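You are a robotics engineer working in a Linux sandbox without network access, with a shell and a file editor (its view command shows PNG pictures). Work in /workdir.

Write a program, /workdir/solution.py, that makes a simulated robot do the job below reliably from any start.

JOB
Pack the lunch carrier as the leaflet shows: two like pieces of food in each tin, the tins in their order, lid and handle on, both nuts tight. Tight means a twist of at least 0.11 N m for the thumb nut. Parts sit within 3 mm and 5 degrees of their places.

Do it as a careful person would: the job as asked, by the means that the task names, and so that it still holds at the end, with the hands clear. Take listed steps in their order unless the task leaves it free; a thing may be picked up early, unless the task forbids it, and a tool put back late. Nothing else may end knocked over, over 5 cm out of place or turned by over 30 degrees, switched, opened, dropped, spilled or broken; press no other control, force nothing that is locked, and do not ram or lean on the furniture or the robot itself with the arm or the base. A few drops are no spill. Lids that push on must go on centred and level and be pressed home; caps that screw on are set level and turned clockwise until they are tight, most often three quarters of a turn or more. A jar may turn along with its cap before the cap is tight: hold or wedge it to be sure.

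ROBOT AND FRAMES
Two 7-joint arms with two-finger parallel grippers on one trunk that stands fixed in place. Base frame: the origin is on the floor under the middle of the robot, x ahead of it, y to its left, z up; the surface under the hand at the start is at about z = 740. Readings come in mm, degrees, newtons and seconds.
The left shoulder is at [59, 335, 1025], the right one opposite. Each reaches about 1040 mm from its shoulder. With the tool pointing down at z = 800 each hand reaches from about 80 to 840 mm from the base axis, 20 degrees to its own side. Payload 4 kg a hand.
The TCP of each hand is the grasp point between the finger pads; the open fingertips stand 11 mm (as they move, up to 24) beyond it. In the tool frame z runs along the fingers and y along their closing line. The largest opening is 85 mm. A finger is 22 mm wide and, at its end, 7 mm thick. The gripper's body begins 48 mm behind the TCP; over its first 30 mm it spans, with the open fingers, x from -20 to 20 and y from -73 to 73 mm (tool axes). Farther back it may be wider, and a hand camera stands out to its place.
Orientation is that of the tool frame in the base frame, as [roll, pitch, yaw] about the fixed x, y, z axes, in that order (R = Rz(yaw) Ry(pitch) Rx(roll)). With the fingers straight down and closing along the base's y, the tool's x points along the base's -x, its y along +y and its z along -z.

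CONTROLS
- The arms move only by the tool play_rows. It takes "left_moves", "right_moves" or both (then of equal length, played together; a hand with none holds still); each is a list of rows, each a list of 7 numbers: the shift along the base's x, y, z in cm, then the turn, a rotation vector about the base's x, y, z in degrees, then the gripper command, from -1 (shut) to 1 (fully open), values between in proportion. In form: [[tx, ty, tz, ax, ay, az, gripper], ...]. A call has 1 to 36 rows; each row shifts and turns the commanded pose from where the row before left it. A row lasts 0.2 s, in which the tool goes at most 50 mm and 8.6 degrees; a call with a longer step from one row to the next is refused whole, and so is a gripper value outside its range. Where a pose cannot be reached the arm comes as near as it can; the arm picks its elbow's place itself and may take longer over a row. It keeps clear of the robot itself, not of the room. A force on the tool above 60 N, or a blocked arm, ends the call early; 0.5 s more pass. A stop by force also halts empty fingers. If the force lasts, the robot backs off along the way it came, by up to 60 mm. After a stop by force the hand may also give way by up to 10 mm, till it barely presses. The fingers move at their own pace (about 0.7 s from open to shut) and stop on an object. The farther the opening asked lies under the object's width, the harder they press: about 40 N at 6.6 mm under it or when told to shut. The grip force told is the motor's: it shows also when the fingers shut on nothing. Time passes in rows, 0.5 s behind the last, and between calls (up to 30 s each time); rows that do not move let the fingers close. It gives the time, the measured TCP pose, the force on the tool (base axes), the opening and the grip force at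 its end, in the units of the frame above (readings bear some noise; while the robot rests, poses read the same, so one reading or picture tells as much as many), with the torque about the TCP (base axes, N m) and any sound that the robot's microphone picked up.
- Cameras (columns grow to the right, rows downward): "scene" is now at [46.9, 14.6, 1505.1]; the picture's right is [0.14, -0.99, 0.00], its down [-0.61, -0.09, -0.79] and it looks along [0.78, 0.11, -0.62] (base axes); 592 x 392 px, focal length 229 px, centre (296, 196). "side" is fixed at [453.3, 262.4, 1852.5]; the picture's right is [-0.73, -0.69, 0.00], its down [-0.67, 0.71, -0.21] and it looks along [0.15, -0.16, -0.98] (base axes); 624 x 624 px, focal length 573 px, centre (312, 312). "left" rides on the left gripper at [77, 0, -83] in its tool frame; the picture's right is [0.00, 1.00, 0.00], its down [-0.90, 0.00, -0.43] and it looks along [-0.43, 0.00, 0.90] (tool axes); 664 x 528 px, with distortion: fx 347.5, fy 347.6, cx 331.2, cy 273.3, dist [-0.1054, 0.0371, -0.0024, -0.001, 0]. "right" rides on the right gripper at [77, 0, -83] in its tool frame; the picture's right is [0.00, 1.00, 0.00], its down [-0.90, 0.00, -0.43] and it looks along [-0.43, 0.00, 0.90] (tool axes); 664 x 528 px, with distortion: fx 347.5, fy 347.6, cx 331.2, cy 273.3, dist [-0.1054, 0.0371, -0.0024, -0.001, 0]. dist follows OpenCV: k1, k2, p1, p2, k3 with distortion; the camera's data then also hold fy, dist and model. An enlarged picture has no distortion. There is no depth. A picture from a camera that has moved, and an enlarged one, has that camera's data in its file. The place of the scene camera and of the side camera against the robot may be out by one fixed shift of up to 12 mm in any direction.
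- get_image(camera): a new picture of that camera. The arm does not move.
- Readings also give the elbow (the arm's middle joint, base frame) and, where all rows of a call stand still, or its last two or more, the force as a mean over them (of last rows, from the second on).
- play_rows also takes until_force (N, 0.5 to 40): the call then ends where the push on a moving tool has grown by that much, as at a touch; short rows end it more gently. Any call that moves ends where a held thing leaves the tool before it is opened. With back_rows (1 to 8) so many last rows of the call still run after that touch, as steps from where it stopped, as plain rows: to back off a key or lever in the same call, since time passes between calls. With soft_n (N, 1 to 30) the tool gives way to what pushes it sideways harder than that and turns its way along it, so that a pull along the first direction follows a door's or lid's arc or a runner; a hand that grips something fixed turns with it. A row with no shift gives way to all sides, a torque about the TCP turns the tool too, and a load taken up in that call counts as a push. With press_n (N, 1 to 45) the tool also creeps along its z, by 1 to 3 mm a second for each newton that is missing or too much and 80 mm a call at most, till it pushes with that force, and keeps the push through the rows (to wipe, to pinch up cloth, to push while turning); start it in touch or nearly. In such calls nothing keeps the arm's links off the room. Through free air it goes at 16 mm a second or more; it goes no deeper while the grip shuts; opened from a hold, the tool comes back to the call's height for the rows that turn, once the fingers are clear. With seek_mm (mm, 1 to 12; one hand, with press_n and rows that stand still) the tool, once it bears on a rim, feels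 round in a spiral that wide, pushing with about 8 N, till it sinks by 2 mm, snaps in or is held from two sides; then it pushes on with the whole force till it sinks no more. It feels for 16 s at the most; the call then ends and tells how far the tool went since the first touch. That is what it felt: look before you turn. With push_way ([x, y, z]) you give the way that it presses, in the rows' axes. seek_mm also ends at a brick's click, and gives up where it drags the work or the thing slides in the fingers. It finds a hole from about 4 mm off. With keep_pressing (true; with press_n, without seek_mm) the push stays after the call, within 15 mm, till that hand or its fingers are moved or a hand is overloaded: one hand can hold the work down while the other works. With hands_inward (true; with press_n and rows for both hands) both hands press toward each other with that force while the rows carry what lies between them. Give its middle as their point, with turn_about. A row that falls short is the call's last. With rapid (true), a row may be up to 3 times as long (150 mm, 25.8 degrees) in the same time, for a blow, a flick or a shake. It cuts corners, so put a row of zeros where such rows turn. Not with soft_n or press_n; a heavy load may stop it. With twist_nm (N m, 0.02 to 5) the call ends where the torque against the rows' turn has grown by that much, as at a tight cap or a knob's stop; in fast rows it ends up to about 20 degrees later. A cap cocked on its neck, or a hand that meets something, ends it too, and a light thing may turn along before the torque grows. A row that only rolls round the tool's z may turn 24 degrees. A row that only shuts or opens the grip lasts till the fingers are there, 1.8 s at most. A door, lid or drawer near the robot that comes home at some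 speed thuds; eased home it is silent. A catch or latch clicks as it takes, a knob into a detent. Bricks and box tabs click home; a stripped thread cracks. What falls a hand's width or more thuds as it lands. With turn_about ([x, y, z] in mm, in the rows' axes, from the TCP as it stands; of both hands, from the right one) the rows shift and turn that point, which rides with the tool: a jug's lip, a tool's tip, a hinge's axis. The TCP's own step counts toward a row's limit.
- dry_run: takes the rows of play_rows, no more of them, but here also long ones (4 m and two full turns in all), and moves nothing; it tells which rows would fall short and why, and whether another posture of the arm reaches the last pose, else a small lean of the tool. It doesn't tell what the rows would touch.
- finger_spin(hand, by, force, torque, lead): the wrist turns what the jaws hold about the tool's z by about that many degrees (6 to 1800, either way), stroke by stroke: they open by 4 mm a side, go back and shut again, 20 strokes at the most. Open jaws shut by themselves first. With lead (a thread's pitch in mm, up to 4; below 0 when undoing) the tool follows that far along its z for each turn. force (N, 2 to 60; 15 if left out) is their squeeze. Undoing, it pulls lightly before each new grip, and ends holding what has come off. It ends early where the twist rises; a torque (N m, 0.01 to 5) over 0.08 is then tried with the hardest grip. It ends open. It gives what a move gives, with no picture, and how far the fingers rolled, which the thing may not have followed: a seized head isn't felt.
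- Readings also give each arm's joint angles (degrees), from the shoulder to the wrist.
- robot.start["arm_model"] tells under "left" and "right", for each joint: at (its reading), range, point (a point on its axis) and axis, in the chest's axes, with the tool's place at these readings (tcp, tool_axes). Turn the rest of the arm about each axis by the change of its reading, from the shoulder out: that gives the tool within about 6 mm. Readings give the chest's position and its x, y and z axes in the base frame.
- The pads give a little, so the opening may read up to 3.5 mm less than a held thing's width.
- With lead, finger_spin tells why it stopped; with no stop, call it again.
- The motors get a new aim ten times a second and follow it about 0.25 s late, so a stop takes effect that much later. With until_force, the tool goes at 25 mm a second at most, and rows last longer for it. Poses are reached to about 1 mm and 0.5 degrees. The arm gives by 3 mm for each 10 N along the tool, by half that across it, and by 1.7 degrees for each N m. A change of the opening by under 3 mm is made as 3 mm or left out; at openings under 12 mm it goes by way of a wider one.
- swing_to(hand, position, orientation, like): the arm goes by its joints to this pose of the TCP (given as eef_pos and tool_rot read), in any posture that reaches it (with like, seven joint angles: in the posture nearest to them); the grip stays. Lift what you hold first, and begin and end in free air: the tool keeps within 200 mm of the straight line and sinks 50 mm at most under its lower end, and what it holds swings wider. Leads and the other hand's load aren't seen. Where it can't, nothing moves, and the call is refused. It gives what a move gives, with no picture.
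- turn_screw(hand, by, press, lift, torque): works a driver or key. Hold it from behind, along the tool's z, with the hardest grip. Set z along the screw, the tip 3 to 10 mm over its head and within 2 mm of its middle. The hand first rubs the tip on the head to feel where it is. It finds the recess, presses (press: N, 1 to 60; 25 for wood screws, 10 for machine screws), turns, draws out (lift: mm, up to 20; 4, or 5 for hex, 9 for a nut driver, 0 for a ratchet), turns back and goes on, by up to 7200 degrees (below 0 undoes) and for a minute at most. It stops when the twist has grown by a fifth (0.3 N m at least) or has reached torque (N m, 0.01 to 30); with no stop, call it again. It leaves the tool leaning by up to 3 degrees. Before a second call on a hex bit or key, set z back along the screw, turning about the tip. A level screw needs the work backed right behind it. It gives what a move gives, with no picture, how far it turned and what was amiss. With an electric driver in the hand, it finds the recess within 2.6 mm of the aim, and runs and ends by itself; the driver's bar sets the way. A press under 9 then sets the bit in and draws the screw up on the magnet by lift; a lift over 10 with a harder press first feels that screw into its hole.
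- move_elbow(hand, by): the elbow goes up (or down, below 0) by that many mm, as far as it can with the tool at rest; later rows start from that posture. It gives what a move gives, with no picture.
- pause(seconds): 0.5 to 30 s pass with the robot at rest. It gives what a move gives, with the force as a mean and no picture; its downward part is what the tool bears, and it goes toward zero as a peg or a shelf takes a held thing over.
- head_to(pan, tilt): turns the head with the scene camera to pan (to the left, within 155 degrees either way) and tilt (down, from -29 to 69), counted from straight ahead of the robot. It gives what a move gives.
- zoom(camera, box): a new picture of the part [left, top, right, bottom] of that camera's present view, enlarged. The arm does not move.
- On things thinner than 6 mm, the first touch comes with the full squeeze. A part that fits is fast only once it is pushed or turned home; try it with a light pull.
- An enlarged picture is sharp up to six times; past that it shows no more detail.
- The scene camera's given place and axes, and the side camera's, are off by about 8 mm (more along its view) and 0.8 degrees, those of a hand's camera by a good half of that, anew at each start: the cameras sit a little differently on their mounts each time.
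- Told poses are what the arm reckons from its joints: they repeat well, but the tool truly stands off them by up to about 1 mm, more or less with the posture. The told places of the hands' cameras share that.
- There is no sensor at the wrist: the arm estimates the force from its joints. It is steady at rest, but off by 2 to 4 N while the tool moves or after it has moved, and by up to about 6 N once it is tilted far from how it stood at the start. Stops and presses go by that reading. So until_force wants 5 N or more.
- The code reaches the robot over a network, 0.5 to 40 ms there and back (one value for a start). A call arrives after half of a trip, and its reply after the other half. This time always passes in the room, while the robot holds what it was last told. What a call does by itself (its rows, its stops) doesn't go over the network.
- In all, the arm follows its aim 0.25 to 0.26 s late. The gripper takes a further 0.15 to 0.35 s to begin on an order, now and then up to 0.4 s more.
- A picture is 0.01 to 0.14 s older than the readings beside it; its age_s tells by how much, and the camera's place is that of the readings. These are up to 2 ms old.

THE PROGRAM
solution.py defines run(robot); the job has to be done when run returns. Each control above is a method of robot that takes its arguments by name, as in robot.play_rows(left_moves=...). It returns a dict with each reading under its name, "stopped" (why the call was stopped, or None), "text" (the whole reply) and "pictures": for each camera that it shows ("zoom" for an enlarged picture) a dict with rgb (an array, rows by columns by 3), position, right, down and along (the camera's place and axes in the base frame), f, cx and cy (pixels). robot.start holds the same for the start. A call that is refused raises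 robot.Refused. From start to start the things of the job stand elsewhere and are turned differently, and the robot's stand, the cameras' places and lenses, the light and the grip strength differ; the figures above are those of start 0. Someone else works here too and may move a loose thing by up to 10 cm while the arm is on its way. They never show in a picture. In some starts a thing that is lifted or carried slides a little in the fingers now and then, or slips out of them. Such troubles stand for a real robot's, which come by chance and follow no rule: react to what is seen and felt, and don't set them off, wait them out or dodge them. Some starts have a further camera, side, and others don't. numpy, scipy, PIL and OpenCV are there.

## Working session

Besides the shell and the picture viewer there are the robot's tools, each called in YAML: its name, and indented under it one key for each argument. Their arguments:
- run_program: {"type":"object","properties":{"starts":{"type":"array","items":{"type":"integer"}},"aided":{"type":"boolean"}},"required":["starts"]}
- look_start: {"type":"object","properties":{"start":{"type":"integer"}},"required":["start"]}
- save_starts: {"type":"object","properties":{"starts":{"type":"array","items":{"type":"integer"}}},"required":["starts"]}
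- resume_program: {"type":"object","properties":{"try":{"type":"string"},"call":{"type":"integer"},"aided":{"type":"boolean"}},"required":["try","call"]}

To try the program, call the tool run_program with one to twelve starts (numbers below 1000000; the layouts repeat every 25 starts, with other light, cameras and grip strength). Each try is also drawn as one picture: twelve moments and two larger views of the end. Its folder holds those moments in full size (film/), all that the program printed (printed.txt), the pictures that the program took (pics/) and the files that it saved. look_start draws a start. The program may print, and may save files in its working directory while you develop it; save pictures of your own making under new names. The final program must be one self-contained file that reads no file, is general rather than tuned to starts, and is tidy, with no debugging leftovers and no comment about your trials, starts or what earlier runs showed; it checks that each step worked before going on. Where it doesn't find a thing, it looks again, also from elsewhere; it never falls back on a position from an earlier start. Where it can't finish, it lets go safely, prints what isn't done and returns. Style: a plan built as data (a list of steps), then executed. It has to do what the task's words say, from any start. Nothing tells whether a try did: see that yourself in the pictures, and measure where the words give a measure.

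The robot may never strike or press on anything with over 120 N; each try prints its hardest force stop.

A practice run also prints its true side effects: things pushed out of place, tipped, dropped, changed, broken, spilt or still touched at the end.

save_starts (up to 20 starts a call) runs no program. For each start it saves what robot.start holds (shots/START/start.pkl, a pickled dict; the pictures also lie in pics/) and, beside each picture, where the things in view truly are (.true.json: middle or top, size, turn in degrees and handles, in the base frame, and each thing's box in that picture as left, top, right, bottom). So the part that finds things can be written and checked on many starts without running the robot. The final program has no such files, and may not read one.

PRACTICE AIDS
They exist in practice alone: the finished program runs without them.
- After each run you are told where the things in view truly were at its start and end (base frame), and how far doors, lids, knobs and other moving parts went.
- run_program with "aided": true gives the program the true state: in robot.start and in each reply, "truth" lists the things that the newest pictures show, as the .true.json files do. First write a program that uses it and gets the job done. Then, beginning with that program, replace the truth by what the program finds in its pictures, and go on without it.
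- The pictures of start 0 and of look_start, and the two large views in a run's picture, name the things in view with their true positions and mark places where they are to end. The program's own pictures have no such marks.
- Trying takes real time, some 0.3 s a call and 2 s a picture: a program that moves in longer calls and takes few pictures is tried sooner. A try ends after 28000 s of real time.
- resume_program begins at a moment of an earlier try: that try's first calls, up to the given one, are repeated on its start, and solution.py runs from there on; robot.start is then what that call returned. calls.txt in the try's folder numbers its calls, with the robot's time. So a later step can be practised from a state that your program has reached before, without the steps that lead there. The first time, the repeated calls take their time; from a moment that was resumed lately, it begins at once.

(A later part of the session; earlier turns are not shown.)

```bash
cd /workdir && cat src/p3_vision*
```

```text
# ---------------------------------------------------------------------------------- vision

COARSE, FINE = (3, 2, 1.2, 0.8, 0.8), (2, 1.2, 0.8, 0.8)  # a fit's reach, round by round

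# Colour axes in which the table's grain is faint and any change of hue is strong.
COLOUR_AXES = np.array([[0.47, 0.32, 0.19], [-0.70, 0.10, 1.32], [-0.62, 1.26, -0.62]], np.float32)


def sample(image, pixels):
    pixels = pixels.astype(np.float32)
    return cv2.remap(image, pixels[..., 0], pixels[..., 1], cv2.INTER_LINEAR,
                     borderMode=cv2.BORDER_REPLICATE)


def edge_field(image, blur):
    """For each pixel a vector at twice the angle of its edge, of length 1 at a clear edge."""
    smooth = cv2.GaussianBlur(image, (0, 0), blur)
    dx, dy = (cv2.Sobel(smooth, cv2.CV_32F, *order, scale=blur / 8) for order in ((1, 0), (0, 1)))
    xx, yy, xy = (np.einsum("ijk,ijk->ij", a, b) for a, b in ((dx, dx), (dy, dy), (dx, dy)))
    return np.dstack([xx - yy, 2 * xy]) / (xx + yy + 16)[..., None]


def doubled(normals):
    x, y = normals[..., 0], normals[..., 1]
    return np.stack([x * x - y * y, 2 * x * y], -1)


class View:
    """A picture, the poses of its camera and tool, and which of its pixels are not covered."""

    def __init__(self, picture, camera, tool):
        self.picture, self.camera, self.tool = picture, camera, tool
        self.rgb = picture["rgb"]
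        self.image = cv2.GaussianBlur(cv2.transform(np.float32(self.rgb), COLOUR_AXES), (0, 0), 0.8)
        self.clear = np.zeros(self.rgb.shape[:2], np.uint8)
        self.clear[4:-4, 4:-4] = 1
        self.fields = {}

    def project(self, points):
        local = (points - place_of(self.camera)) @ self.camera[:3, :3]
        depth = np.maximum(local[..., 2], 1)
        x, y = (np.clip(local[..., axis] / depth, -1.6, 1.6) for axis in (0, 1))
        k1, k2, p1, p2, k3 = self.picture["dist"]
        rr = x * x + y * y
        gain = 1 + rr * (k1 + rr * (k2 + rr * k3))
        u = x * gain + 2 * p1 * x * y + p2 * (rr + 2 * x * x)
        v = y * gain + p1 * (rr + 2 * y * y) + 2 * p2 * x * y
        return np.stack([self.picture["cx"] - 0.5 + self.picture["f"] * u,
                         self.picture["cy"] - 0.5 + self.picture["fy"] * v], -1)

    def shows(self, pixels):
        index = np.clip(np.rint(pixels).astype(int), 0, np.array(self.clear.shape[::-1]) - 1)
        return self.clear[index[..., 1], index[..., 0]] > 0

    def cover(self, hulls):
        """Leaves out what lies behind these convex bodies, each given by its corners."""
        for corners in hulls:
            outline = cv2.convexHull(np.int32(np.rint(self.project(corners))))
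            cv2.fillConvexPoly(self.clear, outline, 0)
            cv2.polylines(self.clear, [outline], True, 0, 5)
        return self

    def eye(self, frame):
        return place_of(inv(frame) @ self.camera)

    def scale(self, frame):
        """Pixels for each mm near this frame."""
        return self.picture["f"] / max(norm(self.eye(frame)) * 0.9, 60)

    def colours(self, points):
        pixels = self.project(points)
        return sample(self.rgb, pixels[None])[0][self.shows(pixels)].astype(float)

    def trace(self, frames, edges):
        """Where the edges fall in the picture, and their normals there."""
        pixels = self.project(carried(frames, edges[:, :3]))
        along = self.project(carried(frames, edges[:, :3] + 0.1 * edges[:, 3:6])) - pixels
        return pixels, along[..., ::-1] * (1, -1) / (norm(along, axis=-1, keepdims=True) + 1e-9)

    def support(self, frames, edges, slack):
        """For each frame: the evidence for the edges within `slack` mm, and how many show."""
        blur = float(np.clip(round(0.7 * slack * self.scale(frames[0])), 1, 5))
        if blur not in self.fields:
            self.fields[blur] = edge_field(self.image, blur)
        pixels, normals = self.trace(frames, edges)
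        shown = self.shows(pixels)
        evidence = np.sum(sample(self.fields[blur], pixels) * doubled(normals), axis=-1)
        return np.sum(evidence * shown, axis=-1), np.sum(shown, axis=-1)

    def match(self, frame, edges, reach):
        """How far each edge must move to meet one in the picture, and how the pose moves it."""
        pixels, normals = self.trace(frame, edges)
        outward = self.project(carried(frame, edges[:, :3] + 0.1 * edges[:, 6:9])) - pixels
        normals *= np.where(np.sum(outward * normals, axis=1) < 0, -1, 1)[:, None]
        steps = np.arange(-reach - 1, reach + 1.01, 0.5)
        line = pixels[:, None] + steps[:, None] * normals[:, None]
        sideways = (normals[:, ::-1] * (1, -1))[:, None]
        profile = sum(sample(self.image, line + k * sideways) for k in (-1, 0, 1)) / 3
        slope, steps = profile[:, 2:] - profile[:, :-2], steps[2:-2]
        strength = norm(slope, axis=2)
        before, here, after = strength[:, :-2], strength[:, 1:-1], strength[:, 2:]
        peak = (here >= before) & (here >= after) & (slope[:, 1:-1, 0] * edges[:, 9:] >= 0)
        merit = peak * np.minimum(here, 20 if reach < 6 else 60) * np.exp(-(steps / reach) ** 2)
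        best = np.arange(len(edges)), np.argmax(merit, axis=1)
        bend = np.minimum(before[best] - 2 * here[best] + after[best], -1e-6)
        offsets = steps[best[1]] + 0.25 * (before[best] - after[best]) / bend
        nudges = pose(0.01 * np.eye(6)[:, :3], 0.01 * np.eye(6)[:, 3:])
        moved = self.project(carried(frame @ nudges, edges[:, :3])) - pixels
        found = self.shows(pixels) & (merit[best] > 0) & (here[best] > 2.5)
        return offsets[found], np.sum(moved * normals, axis=-1).T[found] / 0.01


def agreement(shape, views, frames, slack=0.5):
    """For each pose, the share of the shape's edges that the pictures bear out."""
    evidence = shown = 0
    for view in views:
        more, count = view.support(frames, shape(view.eye(frames[len(frames) // 2])), slack)
        evidence, shown = evidence + more, shown + count
    return evidence / np.maximum(shown, max(20, 0.7 * np.max(shown)))


def best_of(shape, views, frames, slack):
    return frames[np.argmax(agreement(shape, views, frames, slack))]


def fit(shape, views, guess, spread, reaches=COARSE):
    """The pose near `guess` that lays the shape on the pictures' edges, and its agreement.

    `spread` is how far the guess may be out, along and about its own three axes.
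    """
    frame, stiffness = guess, np.diag(1 / np.square(spread))
    for reach in reaches:
        pixels = [max(2, reach * view.scale(frame)) for view in views]
        matches = [view.match(frame, shape(view.eye(frame)), span)
                   for view, span in zip(views, pixels)]
        offsets, slopes = (np.concatenate(part) for part in zip(*matches))
        drift = inv(guess) @ frame
        drift = np.r_[place_of(drift), turn_of(drift)]
        step = np.zeros(6)
        for tolerance in max(pixels) / np.array([1, 2, 3, 4, 4]):
            weights = 0.25 / (1 + ((offsets - slopes @ step) / tolerance) ** 2)
            step = np.linalg.solve(slopes.T * weights @ slopes + stiffness,
                                   slopes.T * weights @ offsets - stiffness @ drift)
        frame = frame @ pose(step[:3], step[3:])
    return frame, agreement(shape, views, frame[None])[0]


def settle(shape, views, guess, spread):
    """Like `fit`, but from the best of many poses over the spread's x, y and yaw."""
    x, y, yaw = (step * np.arange(-int(spread[axis]), int(spread[axis]) + 1)
                 for axis, step in ((0, 1.5), (1, 1.5), (5, 1.5)))
    start = best_of(shape, views, guess @ grid(x, y, yaw=yaw), 0.7)
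    return fit(shape, views, start, spread, FINE)


def ground_plan(region, height, cell):
    """Points on a level grid over the region (x from, x to, y from, y to)."""
    x, y = np.meshgrid(np.arange(*region[:2], cell), np.arange(*region[2:], cell))
    return np.dstack([x, y, np.full(x.shape, height)])


def find_rings(views, region, height, radius, breadth=1.5):
    """The middles of level circles of about this radius at this height, the likeliest first."""
    cell = 1.5
    points = ground_plan(np.add(region, np.multiply(radius, (-1, 1, -1, 1))), height, cell)
    evidence = seen = 0
    for view in views:
        pixels = view.project(points)
        shown = view.shows(pixels)
        evidence = evidence + edge_field(sample(view.image, pixels), 0.8) * shown[..., None]
        seen = seen + shown
    evidence = np.float32(evidence / np.maximum(seen, 1)[..., None])
    half = int((radius + 3 * breadth) / cell)
    spokes = np.dstack(np.meshgrid(*[cell * np.arange(-half, half + 1)] * 2))
    distance = norm(spokes, axis=2, keepdims=True) + 1e-9
    template = np.exp(-((distance - radius) / breadth) ** 2) * doubled(spokes / distance)
    votes = sum(cv2.filter2D(evidence[..., k], -1, np.float32(template[..., k]),
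                             borderType=cv2.BORDER_CONSTANT) for k in (0, 1))
    peaks = (votes >= cv2.dilate(votes, np.ones((15, 15), np.uint8))) & (votes > 0)
    return points[peaks][np.argsort(-votes[peaks])]


def colour_at(views, frame, points):
    """The middling colour of these points of a part; black if none of them shows."""
    colours = np.vstack([view.colours(carried(frame, points)) for view in views])
    return np.median(colours, axis=0) + 1 if len(colours) else np.ones(3)
```

```bash
cd /workdir && cat src/p4_arm*
```

```text
# ---------------------------------------------------------------------------------- arms

SHOULDERS = {"left": np.array([60, 330, 1025]), "right": np.array([60, -330, 1025])}
WRIST_TO_TCP, ARM_REACH = 309.5, 720
TWIST_SPAN = 143
EASY_POSTURE = [0, 25, 0, 85, 0, 70, 0]
FULL_OPENING = 85
STILL = np.zeros(6)
TRAVEL_HEIGHT = TABLE + 260
NOMINAL_MOUNT = pose((77, 0, -82)) @ pose(turn=(0, -25.5, 0)) @ spin(90)


def fingertip(gap):
    """How far the fingers reach beyond the TCP at this opening."""
    return 24.3 - 13.3 * (gap / FULL_OPENING) ** 2.3


def gripper_boxes(gap):
    """The hand as boxes (low corner, high corner) in the tool frame; the fingers come first."""
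    face, tip = gap / 2, fingertip(gap)
    finger = np.array([[(-11, face, tip - 38), (11, face + 7.5, tip)],
                       [(-8, face + 7, tip - 32), (8, face + 14, tip - 7)],
                       [(-13, face, tip - 60), (13, face + 21, tip - 32)],
                       [(-19.5, face + 8, -55), (19.5, face + 32.5, tip - 42)]])
    body = [[(-20, -max(face + 31, 58), -80), (20, max(face + 31, 58), -48)],
            [(-42, -42, -330), (42, 42, -78)],
            [(55, -22, -110), (100, 22, -66)],
            [(-62, -45, -170), (80, 45, -98)]]
    return np.vstack([finger, np.sort(finger * (1, -1, 1), axis=1), body])


def box_corners(box):
    return np.stack(np.meshgrid(*box.T), -1).reshape(-1, 3)


def clearance(tools, gap, obstacles):
    """For each tool pose, the least distance from the hand to the balls (x, y, z, radius)."""
    points = carried(inv(tools), obstacles[:, :3])
    least = np.full(len(tools), np.inf)
    for low, high in gripper_boxes(gap):
        outside = np.maximum(np.maximum(low - points, points - high), 0)
        least = np.minimum(least, np.min(norm(outside, axis=-1) - obstacles[:, 3], axis=-1))
    return least


def lean_and_yaw(tool):
    """A tool's orientation as a yaw about the vertical, followed by a lean away from it."""
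    axis = np.cross((0, 0, -1), tool[..., :3, 2])
    lean = axis / (norm(axis, axis=-1, keepdims=True) + 1e-12) * tilt_of(tool)[..., None]
    return lean, bearing(-(pose(turn=-lean) @ tool)[..., :3, 0])


class Link:
    """The robot and its newest readings."""

    def __init__(self, robot):
        self.robot, self.readings = robot, robot.start

    def call(self, control, **arguments):
        try:
            reply = getattr(self.robot, control)(**arguments)
        except self.robot.Refused as refusal:
            raise Trouble(f"{control} was refused: {refusal}") from refusal
        if "left_eef_pos" in reply:
            self.readings = reply
        return reply


class Arm:
    """One arm with its gripper and camera."""

    def __init__(self, link, side):
        self.link, self.side = link, side
        self.shoulder = SHOULDERS[side]
        self.mount = NOMINAL_MOUNT
        self.opening = FULL_OPENING
        self.is_parked = False
        self.load = None    # the thing that it holds
        self.grip = None    # the tool's pose in that thing's frame, as last measured
        self.anchor = None  # the same, as it was taken or after it last slid

    def reading(self, name):
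        return self.link.readings[f"{self.side}_{name}"]

    @property
    def tool(self):
        turn = Rotation.from_euler("xyz", self.reading("tool_rot"), degrees=True)
        return pose(self.reading("eef_pos"), turn.as_rotvec(degrees=True))

    @property
    def gap(self):
        return self.reading("finger_gap")

    def is_at(self, tool):
        miss = inv(self.tool) @ tool
        return norm(place_of(miss)) < 5 and norm(turn_of(miss)) < 3

    def to_wrist(self, tools):
        return place_of(tools) - WRIST_TO_TCP * tools[..., :3, 2] - self.shoulder

    def overreach(self, tools):
        return norm(self.to_wrist(tools), axis=-1) - ARM_REACH

    def twist(self, tools):
        """The hand's yaw against the arm's own direction; the last joint bounds it."""
        return (lean_and_yaw(tools)[1] - bearing(self.to_wrist(tools))) % 360

    def within_reach(self, tools):
        """The poses, drawn in toward the shoulder at the same height if they lie too far out."""
        wrist = self.to_wrist(tools)
        share = np.sqrt(ARM_REACH ** 2 - wrist[..., 2] ** 2) / norm(wrist[..., :2], axis=-1)
        return pose(np.minimum(share - 1, 0)[..., None] * wrist * (1, 1, 0)) @ tools

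    def play(self, rows, **options):
        """Plays rows of (shift, turn) and tells why they were cut short, if they were."""
        grip = 2 * self.opening / FULL_OPENING - 1
        rows = [[*(float(mm) / 10 for mm in row[:3]), *map(float, row[3:]), grip] for row in rows]
        for first in range(0, len(rows), 36):
            reply = self.link.call("play_rows", **{f"{self.side}_moves": rows[first:first + 36]},
                                   **options)
            if reply["stopped"]:
                return reply["stopped"]
        return None

    def rows(self, targets, step, turn):
        """Rows along straight lines, turning the way round that the last joint allows."""
        rows = []
        for start, end in zip((self.tool, *targets), targets):
            (lean, yaw), (end_lean, end_yaw) = lean_and_yaw(start), lean_and_yaw(end)
            swing = end_yaw - yaw
            swing += 360 * round((self.twist(end) - self.twist(start) - swing) / 360)
            shift = place_of(end) - place_of(start)
            count = int(max(norm(shift) / step, np.hypot(swing, norm(end_lean - lean)) / turn)) + 1
            share = np.linspace(0, 1, count + 1)
            path = pose(turn=lean + np.outer(share, end_lean - lean)) @ spin(yaw + swing * share)
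            rows += [[*shift / count, *change] for change in turn_of(path[1:] @ inv(path[:-1]))]
        return rows

    def move(self, *targets, step=45, turn=7.5):
        """Goes through free air from pose to pose."""
        for poses in (targets, targets[-1:]):
            stopped = self.play([*self.rows(poses, step, turn), STILL])
            if stopped:
                raise Trouble(f"the {self.side} arm {stopped}")
            if self.is_at(targets[-1]):
                return
        raise Trouble(f"the {self.side} arm fell short")

    def ladder(self, tool, height):
        """Poses from this one up to a height, as straight as the arm's reach allows."""
        top = max(height - tool[2, 3], 0)
        rises = [rise for rise in (45, 120) if rise < top - 20] + [top]
        return [self.within_reach(raised(tool, rise)) for rise in rises]

    def rise(self):
        if self.tool[2, 3] < TRAVEL_HEIGHT - 5:
            self.move(*self.ladder(self.tool, TRAVEL_HEIGHT))

    def travel(self, target, height=TRAVEL_HEIGHT):
        """Goes up, across at this height and down to a pose."""
        up, down = self.ladder(self.tool, height), self.ladder(target, height)[::-1]
        self.move(*up, up[-1], down[0], *down, target)

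    def feel(self, *targets, force, step=4):
        """Goes slowly from pose to pose and tells whether it met something on the way."""
        return bool(self.play(self.rows(targets, step, 2), until_force=force))

    def set_jaws(self, opening):
        self.opening = opening
        self.play([STILL, STILL])

    def squeeze(self, opening):
        """Shuts the fingers to this opening and lets them settle; returns their mean force."""
        self.set_jaws(opening)
        forces = []
        for _ in range(3):
            self.play([STILL])
            forces.append(self.reading("finger_force"))
        return np.mean(forces)

    def swing(self, target):
        """Goes to a pose by the joints, into the arm's easiest posture."""
        angles = Rotation.from_matrix(target[:3, :3]).as_euler("xyz", degrees=True)
        self.link.call("swing_to", hand=self.side, position=place_of(target).tolist(),
                       orientation=angles.tolist(), like=EASY_POSTURE)

    def snap(self):
        """A picture with its tool pose; the picture's axes tell that more finely."""
        picture = self.link.call("get_image", camera=self.side)["pictures"][self.side]
        axes = np.transpose([picture["right"], picture["down"], picture["along"]])
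        turn = Rotation.from_matrix(axes @ NOMINAL_MOUNT[:3, :3].T).as_rotvec(degrees=True)
        return picture, pose(self.reading("eef_pos"), turn), self.gap

    def view(self, snapshot=None):
        picture, tool, gap = snapshot or self.snap()
        fingers = [carried(tool, box_corners(box)) for box in gripper_boxes(gap)[:-3]]
        return View(picture, tool @ self.mount, tool).cover(fingers)

    def calibrate(self, snapshots):
        """Finds how the camera sits on the hand from pictures of the open and shut fingers."""
        middle = [box_corners(np.array([(-25, -22, -45), (25, 22, 40)]))]
        outside = [middle[0] + (0, 46 * side, 0) for side in SIDES]
        views = [View(picture, NOMINAL_MOUNT, None).cover(middle if gap > 40 else outside)
                 for picture, _, gap in snapshots]
        frame = best_of(pads_shape, views, grid(*[np.arange(-9, 9.1, 1.5)] * 3), 1.2)
        frame, quality = fit(pads_shape, views, frame, (9, 9, 9, 1, 1, 1), (1.5, 1, 0.7, 0.5, 0.5))
        if quality < 0.4:
            raise Trouble(f"the {self.side} camera does not show its fingers clearly")
        self.mount = inv(frame) @ NOMINAL_MOUNT
```

```bash
cd /workdir && cat src/p5_parts*
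```

```text
# ---------------------------------------------------------------------------------- parts

FIXED = 1e-3
SURE = 0.55
WORKSPACE = (400, 1000, -470, 800)


@dataclass(frozen=True)
class Jaws:
    """The openings with which a part is handled."""
    opening: float  # on the way in
    squeeze: float  # asked for to hold it
    width: float    # read while it is held
    release: float  # to let it go


@dataclass(frozen=True)
class Fall:
    """How a sort of part may lie after a fall, and how it is taken then."""
    shapes: dict    # for each turn about its x axis at which it may rest
    profile: list   # its half width along y and the height of that, from the base up
    waist: float    # the height at which it is taken, by fingers that close along x
    blob: tuple     # the radius of a rough circle at its waist, and how far along x that may lie
    jaws: Jaws

    def depth(self, frames):
        """How far its lowest point is under its waist."""
        radii, heights = np.transpose(self.profile)
        up = frames[..., 2, 2, None]
        return np.max(radii * np.sqrt(np.abs(1 - up * up)) + (self.waist - heights) * up, axis=-1)

    def rest(self, tilt):
        """Its pose when it rests at this tilt with its waist over the origin."""
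        turn = pose(turn=(tilt, 0, 0))
        return raised(turn, self.depth(turn)) @ pose((0, 0, -self.waist))


@dataclass(frozen=True, eq=False)
class Kind:
    """How a sort of part looks and how it is taken."""
    name: str
    shape: Callable
    solids: list                  # upright cylinders: x, y, radius, bottom, top
    ring: tuple                   # a circle to find it by: radius, height, distance from the middle
    probe: np.ndarray = None      # points whose colour tells it from other things
    looks_right: Callable = None  # of that colour's red, green and blue
    is_round: bool = False
    grips: np.ndarray = None      # tool poses in the part's frame
    play: tuple = None            # how far it may lie off that grip, along and about its axes
    jaws: Jaws = None
    fall: Fall = None

    @property
    def symmetries(self):
        return spin(np.arange(0, 360, 15 if self.is_round else 180))

    @property
    def height(self):
        return max(top for *_, top in self.solids)

    @property
    def radius(self):
        return max(np.hypot(x, y) + radius for x, y, radius, *_ in self.solids)

    @property
    def standing(self):
        """How far a pose of it on a floor may be out; a small thing does not show its height."""
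        return 5, 5, 1 if self.height > 28 else FIXED, FIXED, FIXED, FIXED if self.is_round else 5

    def slips(self, tool, grip):
        """The poses in which it may lie if it has slid or swung between the pads."""
        x, _, z, _, pitch, _ = self.play
        along = np.arange(-4, 5) * x
        swings = grid(z=np.arange(-4, 8) * z, pitch=np.arange(-6, 7) * pitch)
        swings = (pose((0, 0, 12)) @ swings @ pose((0, 0, -12)))[:, None]
        if self is TIN:  # sliding along its round wall turns it
            return (tool @ swings @ inv(grip) @ spin(along)).reshape(-1, 4, 4)
        return (tool @ grid(along) @ swings @ inv(grip)).reshape(-1, 4, 4)


def grips_at(point, depth, tilts, yaws=(0,), rolls=(0,), rise=0):
    """Tool poses with this point `depth` beyond the TCP; `rise` is mm for each degree of tilt."""
    return np.array([raised(pointing(point, yaw, tilt), rise * abs(tilt))
                     @ pose(turn=(roll, 0, 0)) @ pose((0, 0, -depth))
                     for yaw, tilt, roll in product(yaws, tilts, rolls)])


def spot(height, radius):
    return arc((0, 0, height), radius, 16)[:, :3]


def food(name, profile, tilts, squeeze, width, greenness):
    """A kind of food; `greenness` is its range on a scale from brown over pale to leaf green."""
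    def looks_right(red, green, blue):
        return greenness[0] < green / red - red / 900 < greenness[1] and blue < 0.97 * green

    shape, jaws = food_shape(profile), Jaws(56, squeeze, width, 50)
    return Kind(name, shape, [(0, 0, 21.5, 0, 16), (0, 0, 14, 0, profile[-1][1])],
                (21, 9, 0), spot(16, 10), looks_right, is_round=True,
                grips=grips_at((0, 0, 3), 22, (0, 6, 12), rise=0.12),
                play=(FIXED, FIXED, 1, FIXED, FIXED, FIXED), jaws=jaws,
                fall=Fall(dict.fromkeys(tilts, shape), profile, 9, (19, 5), jaws))


TIN_EARS = [(x * side, 0, 10, EAR_UNDERSIDE, EAR_TOP) for x in (65, 75) for side in SIDES]
HANDLE_FEET = [(x * side, 0, 15, 0, HANDLE_FOOT) for x in (45, 60, 73) for side in SIDES]
FRAME_RODS = [(ROD_X * side, 0, *size) for side in SIDES
              for size in ((14, 0, FRAME_TOP), (3, 0, ROD_TOP))]
NUT_JAWS = Jaws(42, 20, 24, 33)

FRAME = Kind("frame", frame_shape, [(0, 0, 63, 0, FRAME_TOP), *FRAME_RODS], (62.5, 6, 0),
             spot(FRAME_TOP, 40), lambda red, green, blue: blue > 0.55 * red)
TIN = Kind("tin", tin_shape, [(0, 0, TIN_RADIUS, 0, TIN_HEIGHT), *TIN_EARS], (57.1, 39, 0),
           grips=np.vstack([grips_at((0, 58.6 * side, 26), 10, (0, 8, 16, 24, -8, -16), (0, 180))
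                            for side in SIDES]),
           play=(2, 1, 2, 2, 3, 2), jaws=Jaws(30, 0, 4.3, 20))
LID = Kind("lid", lid_shape, [(0, 0, 60, 0, LID_FACE), (0, 0, 11.2, LID_FACE, 29)],
           (60, LID_FACE, 0), spot(29, 5), lambda red, green, blue: red < 150, is_round=True,
           grips=grips_at((0, 0, 21), 17, (0, 10, 20, 28, 35), rise=0.06),
           play=(2, 0.4, 2, 0.5, 3, FIXED), jaws=Jaws(50, 0, 22.3, 45))
HANDLE = Kind("handle", handle_shape, HANDLE_GRIP + HANDLE_FEET, (12.55, HANDLE_FOOT, ROD_X),
              grips=grips_at((0, 0, BAR_HEIGHT), 8, (0, 8, 16, 24, -8, -16), (0,),
                             (0, 8, 16, 24, -8, -16, -24)),
              play=(3, 1, 2, 2, 3, 1.5), jaws=Jaws(50, 0, 18.7, 45),
              fall=Fall({0: handle_shape, 94: handle_side_shape}, [(14.85, 0), (10.7, 62)],
                        BAR_HEIGHT, (8.8, 27), Jaws(85, 60, 72, 85)))
NUT = Kind("nut", nut_shape, [(0, 0, 12.5, 0, NUT_HEIGHT)], (NUT_RADIUS, NUT_HEIGHT, 0),
           spot(NUT_HEIGHT, 8), lambda red, green, blue: red > 80 and blue < green,
           is_round=True, grips=grips_at((0, 0, 10), 16.5, (22, 28, 35), rise=0.12),
           play=(1.5, 0.4, 1, FIXED, 1, FIXED), jaws=NUT_JAWS,
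           fall=Fall({0: nut_shape, 90: nut_side_shape, 180: nut_base_shape},
                     [(7.5, 0), (11.7, NUT_COLLAR), (11.7, NUT_HEIGHT)], 10, (10.5, 5), NUT_JAWS))
VINE_LEAF = food("vine leaf", [(12, 0), (19, 2), (21.1, 8), (21.1, 13), (19.8, 16.5), (12, 21)],
                 (0, 30, 90), squeeze=39.7, width=39.7, greenness=(0.79, 2))
KIBBEH = food("kibbeh", [(19.5, 0), (21.1, 6), (20.6, 12), (17, 19.5), (7, 26)],
              (0, 30, 75, 105, 180), squeeze=38, width=40.8, greenness=(0, 0.53))
BISCUIT = food("biscuit", [(20.2, 0), (20.9, 4.5), (20.2, 11), (16, 18), (6, 22)],
               (0, 30, 75, 105, 180), squeeze=39.6, width=42, greenness=(0.53, 0.79))
FOODS = (VINE_LEAF, KIBBEH, BISCUIT)
TIN_COLOURS = ("red", "yellow", "green")  # by the share of green in their enamel


def looks_like(kind, views, frame):
    return kind.probe is None or kind.looks_right(*colour_at(views, frame, kind.probe))


def showing(views, middle, radius):
    """The views that show a fair part of this circle."""
    return [view for view in views if view.shows(view.project(middle + spot(0, radius))).mean() > 0.3]


def locate(kind, views, region, height, count):
    """The agreement and pose of each thing of this kind that stands at this height."""
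    radius, level, offset = kind.ring
    sightings = []
    for middle in find_rings(views, region, height + level, radius)[:count]:
        near = showing(views, middle, radius)
        if not near or any(apart(pose(middle), other) < offset + 5 for _, other in sightings):
            continue
        guess = pose(middle - (0, 0, level))
        if not kind.is_round:
            turns = guess @ spin(np.arange(0, 360 if offset else 180, 2)) @ pose((-offset, 0, 0))
            merits = [agreement(kind.shape, near, some, 1.5)
                      for some in np.split(turns, len(turns) // 15)]
            guess = turns[np.argmax(np.concatenate(merits))]
        frame, quality = fit(kind.shape, near, guess, kind.standing)
        if quality > SURE and looks_like(kind, near, frame):
            sightings.append((quality, frame))
    return sightings


def try_rest(kind, views, tilt, foot):
    """The merit and pose of a fallen thing that is taken to rest at this tilt near this point."""
    fall = kind.fall
    shape, leeway = posed(fall.shapes[tilt], fall.rest(tilt)), fall.blob[1]
    is_round = kind.is_round and tilt % 180 == 0
    shifts = grid(np.arange(-leeway, leeway + 1, 2.5), np.arange(-5, 6, 2.5))
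    yaws = np.arange(0, 1 if is_round else 360, 15 if kind.is_round else 5)
    frames = (pose(foot) @ spin(yaws))[:, None] @ shifts
    merits = [agreement(shape, views, some, 1.2) for some in frames]
    frame, quality = fit(shape, views, frames.reshape(-1, 4, 4)[np.argmax(merits)],
                         (4, 4, FIXED, FIXED, FIXED, FIXED if is_round else 10))
    afloat, _ = fit(shape, views, frame, (4, 4, 4, FIXED, FIXED, FIXED), FINE)
    quality -= min(0.02 * (afloat[2, 3] - frame[2, 3]) ** 2, 0.15) + 0.04 * (tilt % 180 > 0)
    frame = frame @ fall.rest(tilt)
    is_like = not kind.is_round or kind.looks_right(*colour_at(views, frame, spot(fall.waist, 6)))
    return quality * is_like, frame


def ranked(sightings):
    """The poses of these (merit, pose) pairs, the best first."""
    return [frame for _, frame in sorted(sightings, key=lambda sighting: -sighting[0])]


def enamel_green(views, frame):
    """The share of green against red in a tin's outer wall."""
    colours = []
    for view in views:
        eye, wall = view.eye(frame), arc((0, 0, 22), 60, 60)
        sight = (eye - wall[:, :3]) / norm(eye - wall[:, :3], axis=1, keepdims=True)
        facing = np.sum(sight * wall[:, 6:9], axis=1) > 0.25
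        if facing.any():
            colours += list(view.colours(carried(frame, wall[facing, :3])))
    red, green, _ = np.median(colours, axis=0) + 1 if colours else (np.nan,) * 3
    return green / red


def platter_outline(views):
    """Points round the rim of the largest blue thing on the table, or None."""
    points = ground_plan(WORKSPACE, TABLE + PLATTER_RIM - 2, 3)
    votes = 0
    for view in views:
        pixels = view.project(points)
        red, _, blue = np.moveaxis(sample(view.rgb, pixels).astype(int), -1, 0)
        votes = votes + view.shows(pixels) * np.where(blue > 1.1 * red + 5, 1, -1)
    count, labels, sizes, _ = cv2.connectedComponentsWithStats(np.uint8(votes > 0))
    if count < 2:
        return None
    blue = points[labels == 1 + np.argmax(sizes[1:, cv2.CC_STAT_AREA])]
    corners = cv2.boxPoints(cv2.minAreaRect(np.float32(blue[:, :2])))
    rim = np.vstack([np.linspace(a, b, 30) for a, b in zip(corners, np.roll(corners, 1, 0))])
    return np.c_[rim, np.full(len(rim), TABLE + PLATTER_RIM)]


def is_within(outline, points):
    """Whether the points lie inside the outline's convex hull in the ground plan."""
    return Delaunay(outline[:, :2]).find_simplex(points[..., :2]) >= 0


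@dataclass(eq=False)
class Thing:
    name: str
    kind: Kind
    frame: np.ndarray = None
    is_lost: bool = False
    placings: int = 0  # how often it has been let go on the carrier
    wound: float = 0   # how far a nut has been turned on its rod

    def balls(self):
        """Its upper outlines and thin rods as balls (x, y, z, radius)."""
        balls = []
        for x, y, radius, bottom, top in self.kind.solids:
            if radius < 4:
                balls += [(x, y, z, radius) for z in np.arange(top - 2, bottom, -7)]
            else:
                outline = arc((x, y, top), radius, int(0.6 * radius) + 4)
                balls += [(*point, 0) for point in outline[:, :3]]
        balls = np.array(balls)
        return np.c_[carried(self.frame, balls[:, :3]), balls[:, 3]]

    def hulls(self):
        return [carried(self.frame, np.vstack([spot(z, radius * 1.03) + (x, y, 0) for z in levels]))
                for x, y, radius, *levels in self.kind.solids]

    def covers(self, frame):
        """Whether it stands where this pose is."""
        x, y, z = place_of(inv(self.frame) @ frame)
        return -30 < z < 3 and any(np.hypot(x - cx, y - cy) < radius
                                   for cx, cy, radius, *_ in self.kind.solids)


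class Bench:
    """What is known of the things on the table and of what is packed."""

    def __init__(self):
        self.carrier = Thing("frame", FRAME)
        self.parts = [*[Thing(f"{colour} tin", TIN) for colour in TIN_COLOURS],
                      *[Thing(kind.name, kind) for kind in (LID, HANDLE, NUT, NUT, *FOODS, *FOODS)]]
        self.seats = {}  # for each packed part, its pose on the carrier
        self.platter = None
        self.extent = None  # points on all that stood on the table at first

    @property
    def loose(self):
        return [thing for thing in self.parts if thing not in self.seats]

    def packed(self, *kinds):
        return [thing for thing in self.seats if thing.kind in kinds]

    def others(self, but=()):
        return [thing for thing in (self.carrier, *self.parts)
                if thing not in but and thing.frame is not None and not thing.is_lost]

    def obstacles(self, but=()):
        return np.vstack([np.c_[self.platter, np.zeros(len(self.platter))],
                          *[thing.balls() for thing in self.others(but)]])

    def top(self):
        """The height of the carrier with all that is packed."""
        return max(thing.frame[2, 3] + thing.kind.height for thing in (self.carrier, *self.seats))

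    def floor_under(self, frame):
        """The height at which a loose thing rests here."""
        for top in self.packed(TIN, LID)[-1:]:
            if apart(frame, top.frame) < TIN_RADIUS - 5:
                return top.frame[2, 3] + (TIN_FLOOR if top.kind is TIN else LID_FACE)
        return TABLE + PLATTER_FLOOR * is_within(self.platter, place_of(frame))

    def floors(self):
        """The heights at which loose things may rest, from the highest down."""
        return sorted({TABLE, TABLE + PLATTER_FLOOR, self.floor_under(self.carrier.frame)})[::-1]

    def note(self, thing, frame):
        """Notes where a thing is; the carrier's ends keep their names and its contents follow."""
        if thing is self.carrier and thing.frame is not None:
            frame = frame @ spin(180 * (abs(wrap(yaw_of(frame) - yaw_of(thing.frame))) > 90))
            for part, seat in self.seats.items():
                part.frame = frame @ seat
        thing.frame, thing.is_lost = frame, False

    def search(self, things, views, region, count):
        """The poses of what looks like these like things and is not known as something else."""
        kind = self.carrier_kind() if things == [self.carrier] else things[0].kind
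        known = [thing for thing in self.others(things) if kind.name != "carrier"
                 or thing not in self.seats]
        floors = self.floors() if kind in (NUT, *FOODS) else [TABLE]
        return ranked((quality, frame) for floor in floors
                      for quality, frame in locate(kind, views, region, floor, count)
                      if (len(floors) == 1 or self.floor_under(frame) == floor)
                      and not any(thing.covers(frame) for thing in known))

    def rummage(self, thing, views, region):
        """The poses in which a thing may lie after a fall, the likeliest first."""
        fall, sightings = thing.kind.fall, []
        radius = fall.blob[0]
        for floor in self.floors():
            if floor == TABLE + PLATTER_FLOOR:
                for view, other in product(views, self.others([thing])):
                    view.cover(other.hulls())
            for tilt in fall.shapes:
                level = fall.depth(fall.rest(tilt))
                middles = [middle for middle in find_rings(views, region, floor + level, radius, 3)[:60]
                           if self.floor_under(pose(middle)) == floor
                           and showing(views, middle, radius)
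                           and not any(other.covers(pose(middle - (0, 0, level)))
                                       for other in self.others([thing]))]
                sightings += [try_rest(thing.kind, showing(views, middle, radius), tilt,
                                       middle - (0, 0, level)) for middle in middles[:4]]
        return ranked((merit - 0.0004 * apart(frame, thing.frame), frame)
                      for merit, frame in sightings if merit > 0.42)

    def take_stock(self, views):
        """Finds all that stands loose in pictures of the whole table; tells what it misses."""
        self.platter = platter_outline(views)
        if self.platter is None:
            return ["platter"]
        missing = []
        standing = self.loose + [self.carrier] * (not self.seats)
        for kind, count in ((FRAME, 5), (TIN, 6), (LID, 6), (HANDLE, 30), (NUT, 14),
                            *[(food, 12) for food in FOODS]):
            things = [thing for thing in standing if thing.kind is kind]
            frames = self.search(things, views, WORKSPACE, count)[:len(things)] if things else []
            if kind is TIN:
                greens = [enamel_green(views, frame) for frame in frames]
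                frames = [frames[k] for k in np.argsort(greens) if np.isfinite(greens[k])]
            if len(frames) == len(things):
                for thing, frame in zip(things, frames):
                    self.note(thing, frame)
            elif kind is FRAME:
                return [kind.name]
            else:
                missing.append(kind.name)
        self.extent = self.obstacles()
        return missing

    def confirm(self, thing, views):
        """Measures a thing where it should be; tells whether it is there."""
        kind = self.carrier_kind() if thing is self.carrier else thing.kind
        frame, quality = settle(kind.shape, views, thing.frame, kind.standing)
        if quality > SURE:
            self.note(thing, frame)
            return True
        return False

    def follow(self, thing, views, span=140):
        """Finds a thing where it should be or where it has been moved; tells whether it could."""
        if not thing.is_lost and self.confirm(thing, views):
            return True
        x, y, _ = place_of(thing.frame)
        region = np.r_[np.clip((x - span, x + span), *WORKSPACE[:2]),
                       np.clip((y - span, y + span), *WORKSPACE[2:])]
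        frames = (self.rummage(thing, views, region) if thing.is_lost and thing.kind.fall
                  else self.search([thing], views, region, 12 + span // 30))
        if frames:
            self.note(thing, frames[0])
        return bool(frames)

    def carrier_kind(self):
        """How the carrier looks from above with what is packed so far."""
        layers = self.packed(TIN, LID)
        if not layers:
            return FRAME
        shown = layers[-1:] + self.packed(HANDLE)
        levels = [self.seats[thing][2, 3] for thing in shown]
        stack = [(0, 0, TIN_RADIUS, 0, levels[0] + shown[0].kind.ring[1])]
        tall = [(x, y, radius, self.seats[thing][2, 3] + bottom, self.seats[thing][2, 3] + top)
                for thing in self.packed(HANDLE) for x, y, radius, bottom, top in HANDLE_GRIP]
        nuts = [(*self.seats[nut][:2, 3], 12.5, stack[0][4], self.seats[nut][2, 3] + NUT_HEIGHT)
                for nut in self.packed(NUT)]

        def shape(eye):
            top, *handle = (posed(thing.kind.shape, self.seats[thing])(eye) for thing in shown)
            rods = self.rods_shape(eye)
            if shown[-1].kind is LID:
                rods = np.vstack([rods, posed(ears_shape, self.seats[layers[-2]])(eye)])
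            rods = unhidden(rods, eye, stack)
            return unhidden(np.vstack([unhidden(np.vstack([top, rods]), eye, tall), *handle]),
                            eye, nuts)

        radius, level, _ = shown[0].kind.ring
        return Kind("carrier", shape, FRAME.solids, (radius, levels[0] + level, 0))

    def rods_shape(self, eye):
        """The rods above all that is threaded on them."""
        levels = [self.seats[thing][2, 3] + (EAR_TOP if thing.kind is TIN else HANDLE_FOOT)
                  for thing in self.packed(TIN, HANDLE)]
        return np.vstack([rod_shape(eye, side, max([60, *levels]) + 2) for side in SIDES])
```

```bash
cd /workdir && cat src/p6_plan*
```

```text
# ---------------------------------------------------------------------------------- planning

TIN_LEANS = grid(roll=(0, -5, 5, -10, 10, -14, 14))
FOOD_LEANS = np.array([raised(pose(turn=turn), -0.35 * norm(turn)) for turn in
                       [(0, 0, 0), *spot(0, 5)[::2], *spot(0, 10)]])
TURNING_TILTS = (-35, -25, -12, 0, 15, 30, 45, 55, 62)


def leaning(tools, leans, depth):
    """Each tool pose with each lean about the point that lies `depth` beyond its TCP."""
    pivot = pose((0, 0, depth))
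    return (tools[:, None] @ pivot @ leans @ inv(pivot)).reshape(-1, 4, 4)


def strain(arm, tools, gap, obstacles, rise):
    """How awkward it is to come down to each tool pose, straight over the last `rise` mm.

    It is infinite where the arm does not reach or the hand would touch something.
    """
    over = arm.overreach(raised(tools, rise))
    twist = np.abs(arm.twist(tools) - 180)
    able = (over < 0) & (twist < TWIST_SPAN)
    room = np.zeros(len(tools))
    if able.any():
        near = obstacles[norm(obstacles[:, :2] - place_of(tools)[:, :2].mean(0), axis=1) < 330]
        near = np.vstack([near, (0, 0, 0, 0)])
        room[able] = np.min([clearance(arm.within_reach(raised(tools[able], height)), gap, near)
                             for height in (0, 60, 120)], axis=0)
    backward = np.maximum(-tools[:, 2, 0], 0)
    cost = (0.1 * np.maximum(over + 30, 0) + 0.1 * np.maximum(twist - 100, 0) + 0.005 * twist
            + 0.8 * np.maximum(12 - room, 0) + 0.2 * tilt_of(tools) + 20 * backward)
    return np.where(able & (room > 1), cost, np.inf)


def way_in(arm, bench, thing, grip):
    """The cost and tool pose of the best way to take a thing with this grip."""
    kind, but, penalty = thing.kind, [thing], 0
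    tools = levelled(thing.frame) @ kind.symmetries @ grip
    if kind is TIN:
        tools = leaning(tools, TIN_LEANS, 10)
        lift = place_of(tools @ inv(grip))[:, 2] - thing.frame[2, 3]
        penalty = np.where(lift > -0.1, 0.8 * lift, np.inf)
    elif kind in FOODS and bench.floor_under(thing.frame) > TABLE + PLATTER_FLOOR:
        along_divider = spin(yaw_of(bench.carrier.frame) + np.array([90, 270]))
        tools, but = pose(place_of(thing.frame)) @ along_divider @ grip, [thing, *bench.seats]
    costs = penalty + strain(arm, tools, kind.jaws.opening, bench.obstacles(but), 45)
    return costs.min(), tools[np.argmin(costs)]


def way_down(arm, bench, thing, grip, goal):
    """The cost and tool pose of the best way to set a thing that is held so at its goal."""
    kind, but, rise = thing.kind, [thing], 40
    if kind in FOODS:
        tools = leaning(goal @ spin([90, 270]) @ grip, FOOD_LEANS, 24)
        but = [thing, *bench.seats]
    else:
        tools = goal @ kind.symmetries @ grip
    if kind is TIN:
        rise = TABLE + ROD_TOP - goal[2, 3]
    costs = strain(arm, tools, kind.jaws.release, bench.obstacles(but), rise)
    return costs.min(), tools[np.argmin(costs)]


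def choose_grasp(arms, bench, thing, goal):
    """The cost, arm, grip and tool pose that suit both taking the thing and setting it down."""
    options = []
    for arm, grip in product(arms, thing.kind.grips):
        cost, tool = way_in(arm, bench, thing, grip)
        if np.isfinite(cost):
            cost += way_down(arm, bench, thing, grip, goal)[0] + 2 * arm.is_parked
        options.append((cost, arm, grip, tool))
    return min(options, key=lambda option: option[0])


def slide_path(start, end, count):
    """Level poses from one carrier pose to another, or to each of many, the short way round."""
    share = np.linspace(0, 1, count).reshape(-1, *[1] * (end.ndim - 2))
    turn = wrap(yaw_of(end) - yaw_of(start), 180)
    places = place_of(start) + share[..., None] * (place_of(end) - place_of(start)) * (1, 1, 0)
    return pose(places) @ spin(yaw_of(start) + share * turn)


def room_for(kind, frames, points):
    """For each pose of a part, its distance from the nearest of these points in the ground plan."""
    plan = np.array(kind.solids)[:, :3]
    middles = carried(frames, plan * (1, 1, 0))[..., :2]
    return np.min(cKDTree(points[:, :2]).query(middles)[0] - plan[:, 2], axis=-1)


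def is_in_the_way(nuts, start, spots):
    """Whether each nut would be swept by the carrier's slide or crowded by it afterward."""
    path = slide_path(start, spots, 12)
    return np.array([(room_for(FRAME, path, place_of(nut)[None]).min(axis=0) < 32)
                     | (room_for(FRAME, spots, place_of(nut)[None]) < 60) for nut in nuts])


def work_spot(bench, turner, helper):
    """Where the carrier is best packed: both arms reach it, and `turner` can turn both nuts."""
    here = levelled(bench.carrier.frame)
    places = ground_plan((450, 800, -100, 480), here[2, 3], 12).reshape(-1, 3)
    across = bearing(places - turner.shoulder) + 90
    spots = np.vstack([here[None], *[pose(places) @ spin(across + more) for more in (-8, 0, 8)]])
    nuts = [thing for thing in bench.loose if thing.kind is NUT]
    fixed = bench.obstacles(but=[bench.carrier, *bench.seats, *nuts])
    path = slide_path(here, spots, 12)
    room = room_for(FRAME, path, fixed)
    over = np.max([turner.overreach(pointing(place_of(spots @ pose((ROD_X * side, 0, 215))), 0))
                   for side in SIDES], axis=0)
    skew = np.abs(wrap(yaw_of(spots) - bearing(place_of(spots) - turner.shoulder) - 90, 180))
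    stretch = norm((place_of(spots) - helper.shoulder)[:, :2], axis=1)
    on_table = is_within(bench.extent, carried(spots, spot(0, 63))).all(axis=1)
    cost = (0.03 * apart(spots, here) + 0.3 * skew + 0.3 * np.maximum(over + 25, 0)
            + 0.25 * np.maximum(stretch - 690, 0) + 0.5 * np.maximum(50 - room[-1], 0)
            + 0.7 * np.maximum(25 - room.min(axis=0), 0) + 5 * (np.arange(len(spots)) > 0)
            + 3 * is_in_the_way([nut.frame for nut in nuts], here, spots).sum(axis=0))
    able = (over < 0) & (skew < 18) & on_table & (room.min(axis=0) >= min(8, room[0, 0] - 1))
    if not able.any():
        raise Trouble("there is no free place for the carrier within reach")
    return spots[np.argmin(np.where(able, cost, np.inf))]


def free_places(bench, thing):
    """The poses at which a thing can stand on the table with room for a hand."""
    kind, obstacles = thing.kind, bench.obstacles(but=[thing])
    places = ground_plan(WORKSPACE, TABLE, 15).reshape(-1, 3)
    places = pose(places[(cKDTree(obstacles[:, :2]).query(places[:, :2])[0] > 65)
                         & is_within(bench.extent, places[:, None] + spot(0, 30)).all(axis=1)
                         & ~is_within(bench.platter, places)])
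    places = (places[:, None] @ spin([0] if kind.is_round else range(0, 180, 15))).reshape(-1, 4, 4)
    places = places[room_for(kind, places, obstacles) > 12]
    if not len(places):
        raise Trouble(f"there is no free place for the {thing.name}")
    return places


def handy_places(bench, thing, arm):
    """The free places for a thing, those that are handiest for this arm first."""
    places = free_places(bench, thing)
    return places[np.argsort(apart(places, pose(arm.shoulder * (1, 0.6, 1) + (480, 0, 0))))]


def place_aside(bench, nut, spot_for_carrier, turner):
    """A free place for a nut that is in the carrier's way."""
    places = free_places(bench, nut)
    over = turner.overreach(pointing(place_of(raised(places, 80)), 0))
    cost = (apart(places, nut.frame) + 3 * np.maximum(over + 20, 0)
            + 3 * np.maximum(170 - apart(places, spot_for_carrier), 0)
            + 1000 * is_in_the_way(places, bench.carrier.frame, spot_for_carrier))
    return places[np.argmin(cost)]


def above_floor(tools, jaws, floor):
    """The tool poses, raised as far as it takes to keep the hand off the floor."""
    corners = np.vstack([box_corners(box) for gap in (jaws.opening, jaws.width)
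                         for box in gripper_boxes(gap)])
    lift = np.maximum(floor + 1.5 - carried(tools, corners)[..., 2].min(axis=-1), 0)
    return pose(np.multiply.outer(lift, (0, 0, 1))) @ tools


def ways_to_lift(arm, bench, thing):
    """The cost and tool pose of each way to take a fallen thing."""
    fall, floor = thing.kind.fall, bench.floor_under(thing.frame)
    waist = place_of(thing.frame @ pose((0, 0, fall.waist)))
    tilts, yaws, but = TURNING_TILTS, yaw_of(thing.frame) + np.array([90, 270]), [thing]
    if floor > TABLE + PLATTER_FLOOR and thing.kind in FOODS:
        tilts, yaws, but = [0], yaw_of(bench.carrier.frame) + np.array([90, 270]), [thing, *bench.seats]
    elif thing.kind.is_round:
        yaws = yaws[0] + np.arange(0, 360, 15)
    for tilt in tilts:
        tools = grips_at(waist, fingertip(fall.jaws.width) - 7, [tilt], yaws)
        tools = above_floor(tools, fall.jaws, floor)
        skew = 90 * np.abs(tools[:, :3, 1] @ thing.frame[:3, 2])
        costs = strain(arm, tools, fall.jaws.opening, bench.obstacles(but), 40)
        costs += np.where(skew < 36, skew, np.inf)
        yield from ((cost, tool) for cost, tool in zip(costs, tools) if np.isfinite(cost))


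def ways_to_drop(arm, bench, thing):
    """For each tilt of the hand, the cost and tool pose of the best way to stand a thing down."""
    fall, places = thing.kind.fall, handy_places(bench, thing, arm)
    places = places[np.unique(np.geomspace(1, len(places), 40).astype(int)) - 1]
    places = (places[:, None] @ thing.kind.symmetries[::1 + thing.kind.is_round]).reshape(-1, 4, 4)
    distance = 0.03 * apart(places, places[0])
    for tilt in TURNING_TILTS:
        grip = grips_at((0, 0, fall.waist), fingertip(fall.jaws.width) - 7, [tilt], [90])
        tools = above_floor(places @ grip, fall.jaws, TABLE)
        costs = distance + strain(arm, tools, fall.jaws.opening, bench.obstacles([thing]), 40)
        yield costs.min(), tools[np.argmin(costs)]


def choose_turn(arms, bench, thing, dice):
    """The arm and tool poses to take a fallen thing and to leave it as upright as can be."""
    fall, options = thing.kind.fall, []
    for arm in arms:
        for (cost, pick), (more, put) in product(ways_to_lift(arm, bench, thing),
                                                 ways_to_drop(arm, bench, thing)):
            left = slant_of(put @ inv(pick) @ thing.frame)
            options.append((cost + more + max(left - 6, 0) + dice.uniform(0, 6), arm, pick, put))
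    cost, arm, pick, put = min(options, key=lambda option: option[0], default=[np.inf] * 4)
    if not np.isfinite(cost):
        raise Trouble(f"no hand can turn the {thing.name} up")
    rest = put @ inv(pick) @ thing.frame
    bottom = (rest @ pose((0, 0, fall.waist)))[2, 3] - fall.depth(rest)
    return arm, pick, above_floor(raised(put, TABLE + 1 - bottom), fall.jaws, TABLE)


def slide_tools(arm, bench, tool, target):
    """The tool poses that draw the carrier toward its target, as far as the arm can go."""
    path = slide_path(bench.carrier.frame, target, 25)
    tools = path @ inv(path[0]) @ tool
    others = bench.obstacles(but=[bench.carrier, *bench.seats])
    able = ((arm.overreach(raised(tools, 45)) < 0) & (np.abs(arm.twist(tools) - 180) < TWIST_SPAN)
            & (clearance(tools, TIN.jaws.release, others) > 5))
    return tools[:np.argmin(np.append(able, False))]


def choose_slide(arms, bench, tin, target):
    """The cost, arm, grip and tool pose for drawing the carrier along by a tin's wall."""
    options = []
    for arm, grip in product(arms, TIN.grips):
        tool = levelled(tin.frame) @ grip
        count = len(slide_tools(arm, bench, tool, target))
        cost = strain(arm, tool[None], TIN.jaws.opening, bench.obstacles(but=[tin]), 45)[0]
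        cost += 1.6 * (25 - count) + 2 * arm.is_parked
        options.append((cost if count > 1 else np.inf, arm, grip, tool))
    return min(options, key=lambda option: option[0])


def overlook(arm, tool, point, height):
    """The hand turned as `tool`, at this height, with the point well in its camera's view."""
    sight, offset = tool[:3, :3] @ (-0.3, 0, 1), tool[:3, :3] @ place_of(NOMINAL_MOUNT)
    eye = point + sight * (height + offset[2] - point[2]) / sight[2]
    return arm.within_reach(pose(eye - offset - place_of(tool)) @ tool)


def vantage(arm, view, tool, needed, wanted, enough):
    """A pose level with `tool` from which a share of these points shows past what `view` covers."""
    tools = arm.within_reach(grid(*[np.arange(-135, 136, 15)] * 2) @ tool)
    merit = -0.0012 * apart(tools, tool)
    for points, weight in ((needed, 1), (wanted, 0.5)):
        margins = np.vstack([points + shift for shift in spot(0, 8)[::4]])
        shown = view.shows(view.project(carried(view.tool @ inv(tools), margins)))
        merit += weight * np.minimum(shown.mean(axis=1), enough)
    return tools[np.argmax(merit)]
```

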